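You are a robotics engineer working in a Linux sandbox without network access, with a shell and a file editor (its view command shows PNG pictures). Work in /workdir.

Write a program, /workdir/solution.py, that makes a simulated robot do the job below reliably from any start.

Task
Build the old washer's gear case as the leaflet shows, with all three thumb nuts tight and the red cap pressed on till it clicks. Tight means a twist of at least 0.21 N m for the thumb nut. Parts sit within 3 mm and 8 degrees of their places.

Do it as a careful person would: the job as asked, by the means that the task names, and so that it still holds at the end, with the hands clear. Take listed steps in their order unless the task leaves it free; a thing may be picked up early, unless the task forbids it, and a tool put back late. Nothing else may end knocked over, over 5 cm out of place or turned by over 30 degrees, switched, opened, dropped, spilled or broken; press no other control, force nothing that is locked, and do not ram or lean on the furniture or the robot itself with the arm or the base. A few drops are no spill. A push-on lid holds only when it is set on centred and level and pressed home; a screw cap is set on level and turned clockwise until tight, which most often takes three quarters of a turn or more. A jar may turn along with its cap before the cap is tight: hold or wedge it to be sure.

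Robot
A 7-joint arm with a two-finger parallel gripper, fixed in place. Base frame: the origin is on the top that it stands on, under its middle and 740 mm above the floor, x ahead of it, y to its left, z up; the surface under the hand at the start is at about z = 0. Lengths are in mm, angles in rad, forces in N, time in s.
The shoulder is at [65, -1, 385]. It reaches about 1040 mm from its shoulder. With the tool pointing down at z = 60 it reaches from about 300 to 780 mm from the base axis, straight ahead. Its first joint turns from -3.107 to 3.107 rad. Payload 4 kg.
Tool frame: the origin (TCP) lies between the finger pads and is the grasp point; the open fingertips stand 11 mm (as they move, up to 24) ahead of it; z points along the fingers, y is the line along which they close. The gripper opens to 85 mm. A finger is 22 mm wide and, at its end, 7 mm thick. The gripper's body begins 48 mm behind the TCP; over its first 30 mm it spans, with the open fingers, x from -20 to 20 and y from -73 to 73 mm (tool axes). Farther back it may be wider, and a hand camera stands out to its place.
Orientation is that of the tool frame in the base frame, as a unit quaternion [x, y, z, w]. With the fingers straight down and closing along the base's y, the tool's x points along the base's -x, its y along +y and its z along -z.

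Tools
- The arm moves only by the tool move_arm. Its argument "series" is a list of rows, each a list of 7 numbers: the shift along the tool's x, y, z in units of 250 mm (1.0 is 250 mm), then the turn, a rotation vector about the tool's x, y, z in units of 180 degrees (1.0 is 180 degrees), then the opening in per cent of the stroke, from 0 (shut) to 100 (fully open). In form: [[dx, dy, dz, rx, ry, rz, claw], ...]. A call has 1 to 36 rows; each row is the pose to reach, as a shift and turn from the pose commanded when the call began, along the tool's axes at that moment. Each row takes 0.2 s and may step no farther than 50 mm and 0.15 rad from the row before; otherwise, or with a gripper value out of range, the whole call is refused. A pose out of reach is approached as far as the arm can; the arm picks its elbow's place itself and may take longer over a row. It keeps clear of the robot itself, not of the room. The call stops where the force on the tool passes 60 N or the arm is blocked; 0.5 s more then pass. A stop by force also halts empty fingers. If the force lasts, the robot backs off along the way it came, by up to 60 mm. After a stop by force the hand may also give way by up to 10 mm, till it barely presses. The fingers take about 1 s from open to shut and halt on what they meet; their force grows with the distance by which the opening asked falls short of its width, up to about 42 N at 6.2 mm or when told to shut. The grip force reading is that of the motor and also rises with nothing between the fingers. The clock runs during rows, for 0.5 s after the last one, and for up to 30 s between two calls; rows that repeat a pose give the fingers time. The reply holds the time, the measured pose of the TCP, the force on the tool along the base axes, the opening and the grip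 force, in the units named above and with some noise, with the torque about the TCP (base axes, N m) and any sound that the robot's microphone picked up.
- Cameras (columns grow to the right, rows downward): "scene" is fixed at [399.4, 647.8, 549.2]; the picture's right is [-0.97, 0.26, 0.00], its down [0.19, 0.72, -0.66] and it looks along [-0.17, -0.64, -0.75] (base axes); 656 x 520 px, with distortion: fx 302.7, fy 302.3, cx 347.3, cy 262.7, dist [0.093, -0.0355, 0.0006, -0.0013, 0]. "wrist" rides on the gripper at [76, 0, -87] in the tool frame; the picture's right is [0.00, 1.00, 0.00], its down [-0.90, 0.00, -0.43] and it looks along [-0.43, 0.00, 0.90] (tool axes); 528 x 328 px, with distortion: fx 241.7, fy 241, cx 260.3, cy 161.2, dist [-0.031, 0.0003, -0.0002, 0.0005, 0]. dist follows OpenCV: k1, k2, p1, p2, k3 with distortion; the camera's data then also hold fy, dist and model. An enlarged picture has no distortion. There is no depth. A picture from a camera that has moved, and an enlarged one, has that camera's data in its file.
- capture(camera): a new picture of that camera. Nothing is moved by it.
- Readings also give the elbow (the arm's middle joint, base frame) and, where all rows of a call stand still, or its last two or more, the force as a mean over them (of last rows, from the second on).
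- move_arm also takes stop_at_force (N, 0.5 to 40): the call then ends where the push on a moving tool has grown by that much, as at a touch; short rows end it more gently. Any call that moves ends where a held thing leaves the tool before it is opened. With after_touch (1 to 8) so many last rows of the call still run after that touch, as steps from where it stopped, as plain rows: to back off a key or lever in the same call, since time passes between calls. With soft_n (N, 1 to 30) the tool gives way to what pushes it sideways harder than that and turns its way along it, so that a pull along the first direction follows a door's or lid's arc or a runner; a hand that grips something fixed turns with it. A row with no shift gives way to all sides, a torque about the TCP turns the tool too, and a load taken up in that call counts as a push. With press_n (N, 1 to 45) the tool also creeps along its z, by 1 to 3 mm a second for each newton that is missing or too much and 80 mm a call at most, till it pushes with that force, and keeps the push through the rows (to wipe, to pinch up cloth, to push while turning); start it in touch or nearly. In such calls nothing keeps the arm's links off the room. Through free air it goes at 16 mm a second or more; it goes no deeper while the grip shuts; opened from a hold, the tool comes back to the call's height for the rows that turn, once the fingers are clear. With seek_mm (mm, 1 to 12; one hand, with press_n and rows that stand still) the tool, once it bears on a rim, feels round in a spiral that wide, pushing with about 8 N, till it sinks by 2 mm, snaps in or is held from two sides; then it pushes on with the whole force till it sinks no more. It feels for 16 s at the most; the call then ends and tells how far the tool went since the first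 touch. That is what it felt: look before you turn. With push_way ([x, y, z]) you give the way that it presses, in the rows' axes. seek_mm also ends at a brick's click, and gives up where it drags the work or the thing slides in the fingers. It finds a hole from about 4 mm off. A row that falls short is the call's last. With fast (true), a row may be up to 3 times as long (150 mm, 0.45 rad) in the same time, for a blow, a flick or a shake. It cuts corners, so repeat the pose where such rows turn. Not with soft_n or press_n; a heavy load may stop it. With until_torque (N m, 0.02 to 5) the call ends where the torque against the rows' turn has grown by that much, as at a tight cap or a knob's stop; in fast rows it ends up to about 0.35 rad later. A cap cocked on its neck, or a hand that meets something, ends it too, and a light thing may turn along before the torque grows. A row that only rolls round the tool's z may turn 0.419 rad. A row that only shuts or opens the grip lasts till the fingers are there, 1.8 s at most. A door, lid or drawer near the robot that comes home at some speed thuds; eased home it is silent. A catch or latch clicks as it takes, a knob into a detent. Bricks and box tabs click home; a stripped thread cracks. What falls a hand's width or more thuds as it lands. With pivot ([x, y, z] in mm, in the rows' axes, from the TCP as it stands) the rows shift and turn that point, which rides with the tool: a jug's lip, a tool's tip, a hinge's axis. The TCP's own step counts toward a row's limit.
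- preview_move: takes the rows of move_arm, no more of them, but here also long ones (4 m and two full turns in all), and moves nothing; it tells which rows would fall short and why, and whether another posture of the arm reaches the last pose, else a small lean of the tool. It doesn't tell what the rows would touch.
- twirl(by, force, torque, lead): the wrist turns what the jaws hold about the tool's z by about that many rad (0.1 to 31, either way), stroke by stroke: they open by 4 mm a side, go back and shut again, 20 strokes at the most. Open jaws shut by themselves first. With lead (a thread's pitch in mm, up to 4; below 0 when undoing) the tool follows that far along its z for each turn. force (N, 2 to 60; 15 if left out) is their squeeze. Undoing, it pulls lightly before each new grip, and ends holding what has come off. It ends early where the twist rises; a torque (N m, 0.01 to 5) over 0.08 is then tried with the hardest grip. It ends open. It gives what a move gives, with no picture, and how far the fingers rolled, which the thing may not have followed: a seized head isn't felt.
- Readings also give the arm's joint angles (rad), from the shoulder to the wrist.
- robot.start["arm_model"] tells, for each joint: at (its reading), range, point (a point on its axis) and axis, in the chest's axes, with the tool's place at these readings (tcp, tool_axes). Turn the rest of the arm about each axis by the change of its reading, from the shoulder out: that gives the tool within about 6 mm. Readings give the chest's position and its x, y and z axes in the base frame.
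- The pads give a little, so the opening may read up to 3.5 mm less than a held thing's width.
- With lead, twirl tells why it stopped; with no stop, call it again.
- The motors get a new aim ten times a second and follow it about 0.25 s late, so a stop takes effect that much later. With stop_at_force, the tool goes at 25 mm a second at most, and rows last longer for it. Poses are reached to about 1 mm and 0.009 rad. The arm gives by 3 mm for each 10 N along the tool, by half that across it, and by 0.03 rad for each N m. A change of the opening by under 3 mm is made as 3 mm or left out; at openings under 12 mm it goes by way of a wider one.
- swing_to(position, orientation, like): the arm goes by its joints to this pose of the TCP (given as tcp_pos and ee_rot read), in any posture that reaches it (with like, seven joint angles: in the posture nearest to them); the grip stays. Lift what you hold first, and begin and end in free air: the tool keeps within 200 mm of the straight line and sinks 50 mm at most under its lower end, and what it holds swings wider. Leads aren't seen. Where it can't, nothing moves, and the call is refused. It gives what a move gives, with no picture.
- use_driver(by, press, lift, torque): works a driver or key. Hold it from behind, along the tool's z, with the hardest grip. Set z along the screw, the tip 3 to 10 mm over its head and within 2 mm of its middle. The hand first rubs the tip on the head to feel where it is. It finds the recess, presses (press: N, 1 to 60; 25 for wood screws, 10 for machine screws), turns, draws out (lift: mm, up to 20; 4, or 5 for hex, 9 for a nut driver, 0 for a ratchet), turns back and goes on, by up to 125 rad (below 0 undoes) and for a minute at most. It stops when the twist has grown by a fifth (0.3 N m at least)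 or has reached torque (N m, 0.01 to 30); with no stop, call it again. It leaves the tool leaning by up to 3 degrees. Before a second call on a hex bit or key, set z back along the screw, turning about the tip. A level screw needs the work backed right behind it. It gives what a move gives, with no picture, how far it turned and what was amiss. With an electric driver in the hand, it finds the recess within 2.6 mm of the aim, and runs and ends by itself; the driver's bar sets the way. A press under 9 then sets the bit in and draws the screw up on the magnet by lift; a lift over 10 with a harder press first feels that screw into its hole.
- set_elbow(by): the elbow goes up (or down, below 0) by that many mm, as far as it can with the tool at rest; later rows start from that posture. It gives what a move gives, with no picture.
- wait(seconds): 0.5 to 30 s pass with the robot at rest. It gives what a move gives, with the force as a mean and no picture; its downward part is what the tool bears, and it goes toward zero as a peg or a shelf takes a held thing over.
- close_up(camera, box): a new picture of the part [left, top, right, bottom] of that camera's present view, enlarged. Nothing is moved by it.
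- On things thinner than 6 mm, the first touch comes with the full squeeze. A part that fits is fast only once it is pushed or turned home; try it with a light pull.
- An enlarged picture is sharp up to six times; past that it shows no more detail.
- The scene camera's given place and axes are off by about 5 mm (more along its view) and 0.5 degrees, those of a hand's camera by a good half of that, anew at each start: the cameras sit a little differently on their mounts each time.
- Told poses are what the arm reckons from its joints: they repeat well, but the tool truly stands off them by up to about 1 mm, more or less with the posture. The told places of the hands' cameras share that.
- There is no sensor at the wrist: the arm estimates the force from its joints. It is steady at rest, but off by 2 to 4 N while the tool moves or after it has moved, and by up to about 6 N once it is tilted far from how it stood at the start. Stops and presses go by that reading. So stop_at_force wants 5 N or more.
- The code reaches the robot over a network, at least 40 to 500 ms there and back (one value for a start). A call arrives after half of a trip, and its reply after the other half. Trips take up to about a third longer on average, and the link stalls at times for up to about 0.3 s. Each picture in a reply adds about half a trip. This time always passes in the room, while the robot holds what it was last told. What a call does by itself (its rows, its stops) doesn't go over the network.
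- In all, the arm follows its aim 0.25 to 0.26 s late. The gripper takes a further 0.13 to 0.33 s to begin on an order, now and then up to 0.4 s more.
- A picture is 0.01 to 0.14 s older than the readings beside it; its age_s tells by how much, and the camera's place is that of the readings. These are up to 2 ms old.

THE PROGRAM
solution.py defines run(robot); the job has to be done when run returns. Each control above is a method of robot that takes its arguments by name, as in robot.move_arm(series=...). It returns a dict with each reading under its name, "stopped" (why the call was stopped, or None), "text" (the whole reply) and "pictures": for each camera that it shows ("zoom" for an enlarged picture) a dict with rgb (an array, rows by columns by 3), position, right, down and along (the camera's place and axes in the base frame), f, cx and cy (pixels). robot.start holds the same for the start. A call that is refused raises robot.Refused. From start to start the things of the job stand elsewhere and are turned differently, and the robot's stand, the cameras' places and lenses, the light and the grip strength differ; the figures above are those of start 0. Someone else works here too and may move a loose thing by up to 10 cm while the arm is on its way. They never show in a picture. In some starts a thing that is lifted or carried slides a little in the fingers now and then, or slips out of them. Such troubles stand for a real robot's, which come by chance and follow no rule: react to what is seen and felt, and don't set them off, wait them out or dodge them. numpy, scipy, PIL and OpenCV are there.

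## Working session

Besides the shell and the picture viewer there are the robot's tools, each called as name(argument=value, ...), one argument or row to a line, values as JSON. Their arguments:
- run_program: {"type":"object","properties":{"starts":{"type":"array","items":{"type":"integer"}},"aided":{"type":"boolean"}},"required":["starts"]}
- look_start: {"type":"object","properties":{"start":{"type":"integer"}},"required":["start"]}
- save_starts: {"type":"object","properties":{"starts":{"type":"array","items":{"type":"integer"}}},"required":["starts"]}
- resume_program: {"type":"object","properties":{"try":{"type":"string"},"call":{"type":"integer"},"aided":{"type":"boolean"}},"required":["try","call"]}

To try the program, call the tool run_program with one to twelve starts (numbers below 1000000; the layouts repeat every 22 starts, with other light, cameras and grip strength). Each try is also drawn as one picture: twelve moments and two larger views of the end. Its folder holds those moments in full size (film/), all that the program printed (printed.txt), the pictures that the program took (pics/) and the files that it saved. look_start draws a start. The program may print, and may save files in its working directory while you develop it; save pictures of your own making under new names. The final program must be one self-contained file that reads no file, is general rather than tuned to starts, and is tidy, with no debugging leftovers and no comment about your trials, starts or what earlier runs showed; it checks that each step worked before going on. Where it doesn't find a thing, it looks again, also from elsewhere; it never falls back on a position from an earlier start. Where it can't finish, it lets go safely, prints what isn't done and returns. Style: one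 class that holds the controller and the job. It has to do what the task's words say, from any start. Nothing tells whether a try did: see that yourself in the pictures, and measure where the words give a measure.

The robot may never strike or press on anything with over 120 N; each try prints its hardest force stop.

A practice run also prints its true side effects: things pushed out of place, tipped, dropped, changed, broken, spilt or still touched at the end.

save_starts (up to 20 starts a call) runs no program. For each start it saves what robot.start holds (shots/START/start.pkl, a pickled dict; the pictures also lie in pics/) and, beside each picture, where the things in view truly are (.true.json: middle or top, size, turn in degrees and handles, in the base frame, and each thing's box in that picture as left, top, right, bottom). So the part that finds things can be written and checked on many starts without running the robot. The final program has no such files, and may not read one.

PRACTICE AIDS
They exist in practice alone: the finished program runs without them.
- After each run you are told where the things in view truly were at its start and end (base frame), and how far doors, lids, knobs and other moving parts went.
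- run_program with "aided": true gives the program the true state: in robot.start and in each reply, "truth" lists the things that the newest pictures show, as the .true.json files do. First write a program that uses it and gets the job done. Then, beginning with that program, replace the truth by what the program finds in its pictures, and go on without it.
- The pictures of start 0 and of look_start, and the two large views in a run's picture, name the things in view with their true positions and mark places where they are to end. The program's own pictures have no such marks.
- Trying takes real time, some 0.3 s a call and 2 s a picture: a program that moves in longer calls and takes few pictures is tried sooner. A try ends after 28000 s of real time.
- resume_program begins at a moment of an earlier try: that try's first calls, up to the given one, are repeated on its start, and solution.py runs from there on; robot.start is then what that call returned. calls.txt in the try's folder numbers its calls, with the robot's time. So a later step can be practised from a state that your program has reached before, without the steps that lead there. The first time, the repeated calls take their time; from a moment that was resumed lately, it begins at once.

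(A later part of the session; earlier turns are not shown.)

run_program(
  starts=[6603,6604,6601,8815,8816,8817,8818,8819,8822,8823,8824,8826],
)

```text
start 6603: the program ran to its end; ended at 1669 s after 857 calls; force stops 0; side effects: none; picture: runs/028_start6603/film.png
truly, at the start (base frame, mm): thrust bearing middle [478.0, 472.0, 20.0], turned -180.0 degrees; thrust bearing middle [528.0, 472.0, 20.0], turned -180.0 degrees; flanged bush middle [485.0, 415.0, 26.0], turned -180.0 degrees; planet gear middle [215.0, 465.0, 21.0], turned -180.0 degrees; flanged bush middle [540.0, 415.0, 26.0], turned -180.0 degrees; planet gear middle [153.0, 465.0, 21.0], turned -180.0 degrees; flanged bush middle [595.0, 415.0, 26.0], turned -180.0 degrees; planet gear middle [91.0, 465.0, 21.0], turned -180.0 degrees; flanged bush middle [650.0, 415.0, 26.0], turned -180.0 degrees; planet gear middle [29.0, 465.0, 21.0], turned -180.0 degrees; sun gear shaft middle [485.0, 340.0, 51.0], turned -180.0 degrees; ring gear middle [615.0, 298.0, 27.0], turned -180.0 degrees; gear case cover middle [160.0, 303.0, 19.0], turned 180.0 degrees; shaft seal middle [25.0, 270.0, 20.0], turned -180.0 degrees; belt pulley middle [28.0, 345.0, 16.0], turned -180.0 degrees; thumb nut middle [585.0, 472.0, 16.0], turned -180.0 degrees
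truly, at the end (base frame, mm): thrust bearing middle [528.0, 472.0, 20.0], turned -180.0 degrees; flanged bush middle [350.0, 377.0, 40.0], turned 176.0 degrees; planet gear middle [350.0, 377.0, 45.0], turned -179.0 degrees; flanged bush middle [319.0, 346.0, 40.0], turned -139.0 degrees; planet gear middle [319.0, 346.0, 45.0], turned 177.0 degrees; flanged bush middle [350.0, 314.0, 40.0], turned 179.0 degrees; planet gear middle [350.0, 314.0, 45.0], turned -175.0 degrees; planet gear middle [382.0, 346.0, 45.0], turned 175.0 degrees; sun gear shaft middle [351.0, 346.0, 75.0], turned 179.0 degrees; ring gear middle [615.0, 298.0, 27.0], turned -180.0 degrees; gear case cover middle [160.0, 303.0, 19.0], turned -180.0 degrees; shaft seal middle [25.0, 270.0, 20.0], turned -180.0 degrees; belt pulley middle [28.0, 345.0, 16.0], turned -180.0 degrees; thumb nut middle [585.0, 472.0, 16.0], turned -180.0 degrees; thumb nut middle [635.0, 472.0, 16.0], turned -180.0 degrees; thumb nut middle [685.0, 472.0, 16.0], turned -180.0 degrees
bearing: stopped in row 1: the held thing left the tool; the commanded pose is now the measured one
bearing: it is no longer where it was
bearing: the fingers closed on nothing
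bearing: the fingers closed on nothing
bearing: it is no longer where it was
bearing: it is no longer where it was
bearing: it is no longer where it was
bearing: it had to be drawn to where there is more room
bearing: the fingers closed on nothing
bearing: the fingers closed on nothing
bearing: it had to be drawn to where there is more room
bearing: the fingers closed on nothing
bearing: the fingers closed on nothing
bearing: it had to be drawn to where there is more room
bearing: the fingers closed on nothing
bearing: the fingers closed on nothing
bearing: it is no longer where it was
bearing: it had to be drawn to where there is more room
bearing: the fingers closed on nothing
bearing: it is no longer where it was
bearing: the fingers met something beside it
bearing: it had to be drawn to where there is more room
bearing: the fingers closed on nothing
bearing: the fingers closed on nothing
bearing: it had to be drawn to where there is more room
bearing: the fingers closed on nothing
bearing: the fingers met something beside it
bearing: it had to be drawn to where there is more room
bearing: it is no longer where it was
bearing: the fingers closed on nothing
bearing: the fingers closed on nothing
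Not finished: the bearing could not be fitted. Still to be fitted: 1 bearing, 1 ring, 1 cover, 3 nut, 1 seal, 1 pulley, 1 cap.

start 6604: the program ran to its end; ended at 2609 s after 1388 calls; force stops 0; side effects: none; picture: runs/028_start6604/film.png
truly, at the start (base frame, mm): thrust bearing middle [478.0, 472.0, 20.0], turned -180.0 degrees; thrust bearing middle [528.0, 472.0, 20.0], turned -180.0 degrees; flanged bush middle [485.0, 415.0, 26.0], turned -180.0 degrees; planet gear middle [215.0, 465.0, 21.0], turned -180.0 degrees; flanged bush middle [540.0, 415.0, 26.0], turned -180.0 degrees; planet gear middle [153.0, 465.0, 21.0], turned -180.0 degrees; flanged bush middle [595.0, 415.0, 26.0], turned -180.0 degrees; planet gear middle [91.0, 465.0, 21.0], turned -180.0 degrees; flanged bush middle [650.0, 415.0, 26.0], turned -180.0 degrees; planet gear middle [29.0, 465.0, 21.0], turned -180.0 degrees; sun gear shaft middle [485.0, 340.0, 51.0], turned -180.0 degrees; ring gear middle [615.0, 298.0, 27.0], turned -180.0 degrees; gear case cover middle [160.0, 303.0, 19.0], turned 180.0 degrees; shaft seal middle [25.0, 270.0, 20.0], turned -180.0 degrees; belt pulley middle [28.0, 345.0, 16.0], turned -180.0 degrees; thumb nut middle [585.0, 472.0, 16.0], turned -180.0 degrees
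truly, at the end (base frame, mm): ring gear middle [350.0, 346.0, 41.0], turned -137.0 degrees; gear case cover middle [350.0, 334.0, 70.0], turned 180.0 degrees; belt pulley middle [350.0, 346.0, 99.0], turned 180.0 degrees; thumb nut middle [412.0, 380.0, 73.0], turned 87.0 degrees; thumb nut middle [289.0, 381.0, 73.0], turned -129.0 degrees; thumb nut middle [349.0, 274.0, 73.0], turned 93.0 degrees; shaft cap middle [350.0, 346.0, 116.0], turned 180.0 degrees; gear case base middle [350.0, 345.0, 45.0], turned 180.0 degrees; green work board middle [350.0, 360.0, 9.0], turned -180.0 degrees; leaflet middle [363.0, 37.0, 133.0], turned -174.0 degrees
bearing: stopped in row 1: the held thing left the tool; the commanded pose is now the measured one
bush: it is no longer where it was
bearing: stopped in row 1: the held thing left the tool; the commanded pose is now the measured one
ring: stopped in row 4: the held thing left the tool; the commanded pose is now the measured one
nut: stopped in row 4: the held thing left the tool; the commanded pose is now the measured one
nut: it was not found
While looking for the nut: a pose was out of reach
nut: a pose was out of reach
nut: a pose was out of reach
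nut: the place is out of reach
nut: a pose was out of reach
nut: a pose was out of reach
nut: the place is out of reach
nut: a pose was out of reach
nut: a pose was out of reach
nut: the place is out of reach
nut: it is no longer where it was
While looking for the nut: a pose was out of reach
nut: it is no longer where it was
While looking for the nut: a pose was out of reach
nut: it is no longer where it was
nut: stopped in row 3: the held thing left the tool; the commanded pose is now the measured one
nut: it is no longer where it was
nut: it is no longer where it was
nut: it is no longer where it was
nut: stopped in row 6: the held thing left the tool; the commanded pose is now the measured one
The gear case is built: the thumb nuts are tight and the cap has clicked.

start 6601: the program ran to its end; ended at 1379 s after 885 calls; force stops 0; side effects: none; picture: runs/028_start6601/film.png
truly, at the start (base frame, mm): thrust bearing middle [478.0, 472.0, 20.0], turned -180.0 degrees; thrust bearing middle [528.0, 472.0, 20.0], turned -180.0 degrees; flanged bush middle [485.0, 415.0, 26.0], turned -180.0 degrees; planet gear middle [215.0, 465.0, 21.0], turned -180.0 degrees; flanged bush middle [540.0, 415.0, 26.0], turned -180.0 degrees; planet gear middle [153.0, 465.0, 21.0], turned -180.0 degrees; flanged bush middle [595.0, 415.0, 26.0], turned -180.0 degrees; planet gear middle [91.0, 465.0, 21.0], turned -180.0 degrees; flanged bush middle [650.0, 415.0, 26.0], turned -180.0 degrees; planet gear middle [29.0, 465.0, 21.0], turned -180.0 degrees; sun gear shaft middle [485.0, 340.0, 51.0], turned -180.0 degrees; ring gear middle [615.0, 298.0, 27.0], turned -180.0 degrees; gear case cover middle [160.0, 303.0, 19.0], turned 180.0 degrees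; shaft seal middle [25.0, 270.0, 20.0], turned -180.0 degrees; belt pulley middle [28.0, 345.0, 16.0], turned -180.0 degrees; thumb nut middle [585.0, 472.0, 16.0], turned -180.0 degrees
truly, at the end (base frame, mm): ring gear middle [351.0, 347.0, 41.0], turned -135.0 degrees; gear case cover middle [352.0, 334.0, 70.0], turned 180.0 degrees; belt pulley middle [351.0, 346.0, 99.0], turned -180.0 degrees; thumb nut middle [413.0, 381.0, 73.0], turned 180.0 degrees; thumb nut middle [290.0, 382.0, 73.0], turned -163.0 degrees; thumb nut middle [351.0, 275.0, 73.0], turned -179.0 degrees; shaft cap middle [351.0, 346.0, 116.0], turned -180.0 degrees; gear case base middle [351.0, 346.0, 45.0], turned 180.0 degrees; green work board middle [350.0, 360.0, 9.0], turned 180.0 degrees; leaflet middle [378.0, 93.0, 133.0], turned 179.0 degrees
seal: stopped in row 1: the held thing left the tool; the commanded pose is now the measured one
The gear case is built: the thumb nuts are tight and the cap has clicked.

start 8815: the program ran to its end; ended at 1429 s after 889 calls; force stops 0; side effects: none; picture: runs/028_start8815/film.png
truly, at the start (base frame, mm): thrust bearing middle [478.0, 472.0, 20.0], turned -180.0 degrees; thrust bearing middle [528.0, 472.0, 20.0], turned -180.0 degrees; flanged bush middle [485.0, 415.0, 26.0], turned -180.0 degrees; planet gear middle [215.0, 465.0, 21.0], turned -180.0 degrees; flanged bush middle [540.0, 415.0, 26.0], turned -180.0 degrees; planet gear middle [153.0, 465.0, 21.0], turned -180.0 degrees; flanged bush middle [595.0, 415.0, 26.0], turned -180.0 degrees; planet gear middle [91.0, 465.0, 21.0], turned -180.0 degrees; flanged bush middle [650.0, 415.0, 26.0], turned -180.0 degrees; planet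 gear middle [29.0, 465.0, 21.0], turned -180.0 degrees; sun gear shaft middle [485.0, 340.0, 51.0], turned -180.0 degrees; ring gear middle [615.0, 298.0, 27.0], turned -180.0 degrees; gear case cover middle [160.0, 303.0, 19.0], turned 180.0 degrees; shaft seal middle [25.0, 270.0, 20.0], turned -180.0 degrees; belt pulley middle [28.0, 345.0, 16.0], turned -180.0 degrees; thumb nut middle [585.0, 472.0, 16.0], turned -180.0 degrees
truly, at the end (base frame, mm): ring gear middle [350.0, 346.0, 41.0], turned -136.0 degrees; gear case cover middle [350.0, 334.0, 70.0], turned 179.0 degrees; belt pulley middle [350.0, 346.0, 99.0], turned -180.0 degrees; thumb nut middle [412.0, 381.0, 73.0], turned 86.0 degrees; thumb nut middle [289.0, 382.0, 73.0], turned -109.0 degrees; thumb nut middle [350.0, 275.0, 73.0], turned 173.0 degrees; shaft cap middle [350.0, 346.0, 116.0], turned -180.0 degrees; gear case base middle [350.0, 346.0, 45.0], turned 180.0 degrees; green work board middle [350.0, 360.0, 9.0], turned 180.0 degrees; leaflet middle [434.0, 74.0, 133.0], turned -174.0 degrees
bush: the fingers closed on nothing
The gear case is built: the thumb nuts are tight and the cap has clicked.

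start 8816: the program ran to its end; ended at 1422 s after 901 calls; force stops 0; side effects: none; picture: runs/028_start8816/film.png
truly, at the start (base frame, mm): thrust bearing middle [478.0, 472.0, 20.0], turned -180.0 degrees; thrust bearing middle [528.0, 472.0, 20.0], turned -180.0 degrees; flanged bush middle [485.0, 415.0, 26.0], turned -180.0 degrees; planet gear middle [215.0, 465.0, 21.0], turned -180.0 degrees; flanged bush middle [540.0, 415.0, 26.0], turned -180.0 degrees; planet gear middle [153.0, 465.0, 21.0], turned -180.0 degrees; flanged bush middle [595.0, 415.0, 26.0], turned -180.0 degrees; planet gear middle [91.0, 465.0, 21.0], turned -180.0 degrees; flanged bush middle [650.0, 415.0, 26.0], turned -180.0 degrees; planet gear middle [29.0, 465.0, 21.0], turned -180.0 degrees; sun gear shaft middle [485.0, 340.0, 51.0], turned -180.0 degrees; ring gear middle [615.0, 298.0, 27.0], turned -180.0 degrees; gear case cover middle [160.0, 303.0, 19.0], turned 180.0 degrees; shaft seal middle [25.0, 270.0, 20.0], turned -180.0 degrees; belt pulley middle [28.0, 345.0, 16.0], turned -180.0 degrees; thumb nut middle [585.0, 472.0, 16.0], turned -180.0 degrees
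truly, at the end (base frame, mm): ring gear middle [350.0, 345.0, 41.0], turned -135.0 degrees; gear case cover middle [350.0, 334.0, 70.0], turned -180.0 degrees; belt pulley middle [351.0, 346.0, 99.0], turned 179.0 degrees; thumb nut middle [412.0, 381.0, 73.0], turned 175.0 degrees; thumb nut middle [289.0, 381.0, 73.0], turned -160.0 degrees; thumb nut middle [350.0, 275.0, 73.0], turned 143.0 degrees; shaft cap middle [350.0, 346.0, 116.0], turned -180.0 degrees; gear case base middle [350.0, 346.0, 45.0], turned 180.0 degrees; green work board middle [350.0, 360.0, 9.0], turned -180.0 degrees; leaflet middle [379.0, 63.0, 133.0], turned -175.0 degrees
bearing: stopped in row 1: the held thing left the tool; the commanded pose is now the measured one
nut: the fingers closed on nothing
seal: stopped in row 1: the held thing left the tool; the commanded pose is now the measured one
The gear case is built: the thumb nuts are tight and the cap has clicked.

start 8817: the program ran to its end; ended at 1289 s after 880 calls; force stops 0; side effects: none; picture: runs/028_start8817/film.png
truly, at the start (base frame, mm): thrust bearing middle [478.0, 472.0, 20.0], turned -180.0 degrees; thrust bearing middle [528.0, 472.0, 20.0], turned -180.0 degrees; flanged bush middle [485.0, 415.0, 26.0], turned -180.0 degrees; planet gear middle [215.0, 465.0, 21.0], turned -180.0 degrees; flanged bush middle [540.0, 415.0, 26.0], turned -180.0 degrees; planet gear middle [153.0, 465.0, 21.0], turned -180.0 degrees; flanged bush middle [595.0, 415.0, 26.0], turned -180.0 degrees; planet gear middle [91.0, 465.0, 21.0], turned -180.0 degrees; flanged bush middle [650.0, 415.0, 26.0], turned -180.0 degrees; planet gear middle [29.0, 465.0, 21.0], turned -180.0 degrees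; sun gear shaft middle [485.0, 340.0, 51.0], turned -180.0 degrees; ring gear middle [615.0, 298.0, 27.0], turned -180.0 degrees; gear case cover middle [160.0, 303.0, 19.0], turned 180.0 degrees; shaft seal middle [25.0, 270.0, 20.0], turned -180.0 degrees; belt pulley middle [28.0, 345.0, 16.0], turned -180.0 degrees; thumb nut middle [585.0, 472.0, 16.0], turned -180.0 degrees
truly, at the end (base frame, mm): ring gear middle [351.0, 346.0, 41.0], turned -134.0 degrees; gear case cover middle [350.0, 335.0, 70.0], turned 180.0 degrees; belt pulley middle [351.0, 346.0, 99.0], turned 180.0 degrees; thumb nut middle [412.0, 381.0, 73.0], turned -177.0 degrees; thumb nut middle [289.0, 382.0, 73.0], turned -153.0 degrees; thumb nut middle [350.0, 275.0, 73.0], turned 176.0 degrees; shaft cap middle [350.0, 346.0, 116.0], turned 180.0 degrees; gear case base middle [351.0, 346.0, 45.0], turned 180.0 degrees; green work board middle [350.0, 360.0, 9.0], turned 180.0 degrees; leaflet middle [372.0, 67.0, 133.0], turned -177.0 degrees
seal: stopped in row 1: the held thing left the tool; the commanded pose is now the measured one
The gear case is built: the thumb nuts are tight and the cap has clicked.

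start 8818: the program ran to its end; ended at 1355 s after 952 calls; force stops 0; side effects: none; picture: runs/028_start8818/film.png
truly, at the start (base frame, mm): thrust bearing middle [478.0, 472.0, 20.0], turned -180.0 degrees; thrust bearing middle [528.0, 472.0, 20.0], turned -180.0 degrees; flanged bush middle [485.0, 415.0, 26.0], turned -180.0 degrees; planet gear middle [215.0, 465.0, 21.0], turned -180.0 degrees; flanged bush middle [540.0, 415.0, 26.0], turned -180.0 degrees; planet gear middle [153.0, 465.0, 21.0], turned -180.0 degrees; flanged bush middle [595.0, 415.0, 26.0], turned -180.0 degrees; planet gear middle [91.0, 465.0, 21.0], turned -180.0 degrees; flanged bush middle [650.0, 415.0, 26.0], turned -180.0 degrees; planet gear middle [29.0, 465.0, 21.0], turned -180.0 degrees; sun gear shaft middle [485.0, 340.0, 51.0], turned -180.0 degrees; ring gear middle [615.0, 298.0, 27.0], turned -180.0 degrees; gear case cover middle [160.0, 303.0, 19.0], turned 180.0 degrees; shaft seal middle [25.0, 270.0, 20.0], turned -180.0 degrees; belt pulley middle [28.0, 345.0, 16.0], turned -180.0 degrees; thumb nut middle [585.0, 472.0, 16.0], turned -180.0 degrees
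truly, at the end (base frame, mm): ring gear middle [352.0, 346.0, 41.0], turned -135.0 degrees; gear case cover middle [351.0, 334.0, 70.0], turned 180.0 degrees; belt pulley middle [351.0, 346.0, 99.0], turned 180.0 degrees; thumb nut middle [413.0, 382.0, 73.0], turned 169.0 degrees; thumb nut middle [290.0, 382.0, 73.0], turned -158.0 degrees; thumb nut middle [351.0, 275.0, 73.0], turned 155.0 degrees; shaft cap middle [351.0, 346.0, 116.0], turned -179.0 degrees; gear case base middle [351.0, 346.0, 45.0], turned 180.0 degrees; green work board middle [350.0, 361.0, 9.0], turned 180.0 degrees; leaflet middle [389.0, 64.0, 133.0], turned -173.0 degrees
bearing: stopped in row 1: the held thing left the tool; the commanded pose is now the measured one
nut: it is no longer where it was
The gear case is built: the thumb nuts are tight and the cap has clicked.

start 8819: the program ran to its end; ended at 1293 s after 872 calls; force stops 0; side effects: none; picture: runs/028_start8819/film.png
truly, at the start (base frame, mm): thrust bearing middle [478.0, 472.0, 20.0], turned -180.0 degrees; thrust bearing middle [528.0, 472.0, 20.0], turned -180.0 degrees; flanged bush middle [485.0, 415.0, 26.0], turned -180.0 degrees; planet gear middle [215.0, 465.0, 21.0], turned -180.0 degrees; flanged bush middle [540.0, 415.0, 26.0], turned -180.0 degrees; planet gear middle [153.0, 465.0, 21.0], turned -180.0 degrees; flanged bush middle [595.0, 415.0, 26.0], turned -180.0 degrees; planet gear middle [91.0, 465.0, 21.0], turned -180.0 degrees; flanged bush middle [650.0, 415.0, 26.0], turned -180.0 degrees; planet gear middle [29.0, 465.0, 21.0], turned -180.0 degrees; sun gear shaft middle [485.0, 340.0, 51.0], turned -180.0 degrees; ring gear middle [615.0, 298.0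, 27.0], turned -180.0 degrees; gear case cover middle [160.0, 303.0, 19.0], turned 180.0 degrees; shaft seal middle [25.0, 270.0, 20.0], turned -180.0 degrees; belt pulley middle [28.0, 345.0, 16.0], turned -180.0 degrees; thumb nut middle [585.0, 472.0, 16.0], turned -180.0 degrees
truly, at the end (base frame, mm): ring gear middle [350.0, 346.0, 41.0], turned -136.0 degrees; gear case cover middle [350.0, 334.0, 70.0], turned 180.0 degrees; belt pulley middle [350.0, 346.0, 99.0], turned 180.0 degrees; thumb nut middle [413.0, 381.0, 73.0], turned 85.0 degrees; thumb nut middle [290.0, 381.0, 73.0], turned -155.0 degrees; thumb nut middle [351.0, 275.0, 73.0], turned 174.0 degrees; shaft cap middle [351.0, 346.0, 116.0], turned -179.0 degrees; gear case base middle [351.0, 346.0, 45.0], turned 180.0 degrees; green work board middle [350.0, 360.0, 9.0], turned 180.0 degrees; leaflet middle [341.0, 68.0, 133.0], turned 172.0 degrees
The gear case is built: the thumb nuts are tight and the cap has clicked.

start 8822: the program ran to its end; ended at 1305 s after 884 calls; force stops 0; side effects: none; picture: runs/028_start8822/film.png
truly, at the start (base frame, mm): thrust bearing middle [478.0, 472.0, 20.0], turned -180.0 degrees; thrust bearing middle [528.0, 472.0, 20.0], turned -180.0 degrees; flanged bush middle [485.0, 415.0, 26.0], turned -180.0 degrees; planet gear middle [215.0, 465.0, 21.0], turned -180.0 degrees; flanged bush middle [540.0, 415.0, 26.0], turned -180.0 degrees; planet gear middle [153.0, 465.0, 21.0], turned -180.0 degrees; flanged bush middle [595.0, 415.0, 26.0], turned -180.0 degrees; planet gear middle [91.0, 465.0, 21.0], turned -180.0 degrees; flanged bush middle [650.0, 415.0, 26.0], turned -180.0 degrees; planet gear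 middle [29.0, 465.0, 21.0], turned -180.0 degrees; sun gear shaft middle [485.0, 340.0, 51.0], turned -180.0 degrees; ring gear middle [615.0, 298.0, 27.0], turned -180.0 degrees; gear case cover middle [160.0, 303.0, 19.0], turned 180.0 degrees; shaft seal middle [25.0, 270.0, 20.0], turned -180.0 degrees; belt pulley middle [28.0, 345.0, 16.0], turned -180.0 degrees; thumb nut middle [585.0, 472.0, 16.0], turned -180.0 degrees
truly, at the end (base frame, mm): ring gear middle [351.0, 346.0, 41.0], turned -135.0 degrees; gear case cover middle [351.0, 334.0, 70.0], turned 180.0 degrees; belt pulley middle [351.0, 346.0, 99.0], turned 180.0 degrees; thumb nut middle [412.0, 382.0, 73.0], turned 177.0 degrees; thumb nut middle [289.0, 382.0, 73.0], turned -153.0 degrees; thumb nut middle [350.0, 275.0, 73.0], turned 176.0 degrees; shaft cap middle [351.0, 346.0, 116.0], turned 180.0 degrees; gear case base middle [351.0, 346.0, 45.0], turned 180.0 degrees; green work board middle [350.0, 360.0, 9.0], turned 180.0 degrees; leaflet middle [413.0, 81.0, 133.0], turned 175.0 degrees
The gear case is built: the thumb nuts are tight and the cap has clicked.

start 8823: the program ran to its end; ended at 1527 s after 908 calls; force stops 0; side effects: none; picture: runs/028_start8823/film.png
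truly, at the start (base frame, mm): thrust bearing middle [478.0, 472.0, 20.0], turned -180.0 degrees; thrust bearing middle [528.0, 472.0, 20.0], turned -180.0 degrees; flanged bush middle [485.0, 415.0, 26.0], turned -180.0 degrees; planet gear middle [215.0, 465.0, 21.0], turned -180.0 degrees; flanged bush middle [540.0, 415.0, 26.0], turned -180.0 degrees; planet gear middle [153.0, 465.0, 21.0], turned -180.0 degrees; flanged bush middle [595.0, 415.0, 26.0], turned -180.0 degrees; planet gear middle [91.0, 465.0, 21.0], turned -180.0 degrees; flanged bush middle [650.0, 415.0, 26.0], turned -180.0 degrees; planet gear middle [29.0, 465.0, 21.0], turned -180.0 degrees; sun gear shaft middle [485.0, 340.0, 51.0], turned -180.0 degrees; ring gear middle [615.0, 298.0, 27.0], turned -180.0 degrees; gear case cover middle [160.0, 303.0, 19.0], turned 180.0 degrees; shaft seal middle [25.0, 270.0, 20.0], turned -180.0 degrees; belt pulley middle [28.0, 345.0, 16.0], turned -180.0 degrees; thumb nut middle [585.0, 472.0, 16.0], turned -180.0 degrees
truly, at the end (base frame, mm): ring gear middle [352.0, 346.0, 41.0], turned -124.0 degrees; gear case cover middle [352.0, 335.0, 70.0], turned 180.0 degrees; belt pulley middle [351.0, 347.0, 99.0], turned 180.0 degrees; thumb nut middle [413.0, 382.0, 73.0], turned 99.0 degrees; thumb nut middle [290.0, 382.0, 73.0], turned -156.0 degrees; thumb nut middle [351.0, 276.0, 73.0], turned 171.0 degrees; shaft cap middle [351.0, 347.0, 116.0], turned 180.0 degrees; gear case base middle [351.0, 346.0, 45.0], turned 180.0 degrees; green work board middle [350.0, 361.0, 9.0], turned 180.0 degrees; leaflet middle [378.0, 93.0, 133.0], turned 179.0 degrees
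bearing: stopped in row 1: the held thing left the tool; the commanded pose is now the measured one
bearing: stopped in row 1: the held thing left the tool; the commanded pose is now the measured one
ring: stopped in row 6: the held thing left the tool; the commanded pose is now the measured one
The gear case is built: the thumb nuts are tight and the cap has clicked.

start 8824: the simulator could not run this start; take another

start 8826: the program ran to its end; ended at 1362 s after 898 calls; force stops 0; side effects: none; picture: runs/028_start8826/film.png
truly, at the start (base frame, mm): thrust bearing middle [478.0, 472.0, 20.0], turned -180.0 degrees; thrust bearing middle [528.0, 472.0, 20.0], turned -180.0 degrees; flanged bush middle [485.0, 415.0, 26.0], turned -180.0 degrees; planet gear middle [215.0, 465.0, 21.0], turned -180.0 degrees; flanged bush middle [540.0, 415.0, 26.0], turned -180.0 degrees; planet gear middle [153.0, 465.0, 21.0], turned -180.0 degrees; flanged bush middle [595.0, 415.0, 26.0], turned -180.0 degrees; planet gear middle [91.0, 465.0, 21.0], turned -180.0 degrees; flanged bush middle [650.0, 415.0, 26.0], turned -180.0 degrees; planet gear middle [29.0, 465.0, 21.0], turned -180.0 degrees; sun gear shaft middle [485.0, 340.0, 51.0], turned -180.0 degrees; ring gear middle [615.0, 298.0, 27.0], turned -180.0 degrees; gear case cover middle [160.0, 303.0, 19.0], turned 180.0 degrees; shaft seal middle [25.0, 270.0, 20.0], turned -180.0 degrees; belt pulley middle [28.0, 345.0, 16.0], turned -180.0 degrees; thumb nut middle [585.0, 472.0, 16.0], turned -180.0 degrees
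truly, at the end (base frame, mm): ring gear middle [351.0, 346.0, 41.0], turned -135.0 degrees; gear case cover middle [351.0, 334.0, 70.0], turned 180.0 degrees; belt pulley middle [352.0, 346.0, 99.0], turned 180.0 degrees; thumb nut middle [413.0, 382.0, 73.0], turned 82.0 degrees; thumb nut middle [290.0, 383.0, 73.0], turned -153.0 degrees; thumb nut middle [351.0, 276.0, 73.0], turned 177.0 degrees; shaft cap middle [352.0, 346.0, 116.0], turned 180.0 degrees; gear case base middle [351.0, 347.0, 45.0], turned 180.0 degrees; green work board middle [351.0, 361.0, 9.0], turned 180.0 degrees; leaflet middle [357.0, 79.0, 133.0], turned 179.0 degrees
seal: stopped in row 1: the held thing left the tool; the commanded pose is now the measured one
The gear case is built: the thumb nuts are tight and the cap has clicked.
```

```bash
cd /workdir && ls dev runs | head -150 && wc -l dev/main.py && ls /tmp/*.py
```

```text
dev:
__pycache__
base.py
brief.sh
cals.pk
ev.sh
hooks.py
lg.sh
lt.sh
main.py
main_v1.py
main_v2.py
main_v3.py
main_v4.py
main_v5.py
main_v6.py
main_v7.py
mk.sh
mont.py
nut.py
prof.py
prof2.py
prof3.py
t1.py
t10.py
t11.py
t12.py
t13.py
t14.py
t15.py
t16.py
t17.py
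t18.py
t19.py
t2.py
t20.py
t21.py
t22.py
t23.py
t24.py
t3.py
t4.py
t5.py
t6.py
t7.py
t8.py
t9.py
topng.py
vis.py
vs.py
x_drop.py
x_lean.py
x_neg.py
x_nut.py
x_sun.py
x_wig.py

runs:
002_start0
003_start0
004_start1
004_start2
005_start0
006_start0
006_start1
006_start2
006_start3
007_start0
007_start1
007_start2
007_start3
007_start4
007_start6
007_start7
007_start8
008_start1
008_start2
008_start3
008_start4
008_start6
009_start0
010_start22
010_start23
010_start24
010_start25
010_start26
010_start28
010_start29
010_start30
010_start31
010_start32
010_start34
010_start36
011_start0
011_start2
012_start0
012_start1
012_start2
012_start3
013_start0
013_start1
014_start0
015_start0
015_start1
015_start2
015_start3
015_start4
015_start6
016_start0
016_start2
016_start3
016_start4
017_start0
017_start1
017_start10
017_start12
017_start2
017_start6
017_start7
017_start8
017_start9
018_start0
018_start1
018_start2
018_start3
019_start0
019_start1
019_start2
019_start3
019_start4
019_start8
020_start0
020_start1
020_start14
020_start15
020_start16
020_start2
020_start4
020_start8
023_start2209
023_start2216
023_start2217
023_start2222
023_start4400
023_start4406
023_start4412
023_start4418
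023_start4422
023_start4424
024_start2203
1510 dev/main.py
/tmp/a.py
/tmp/capfit.py
/tmp/d.py
/tmp/e.py
/tmp/g.py
/tmp/g2.py
/tmp/h.py
/tmp/m.py
/tmp/m2.py
/tmp/p.py
/tmp/pk.py
/tmp/s.py
```

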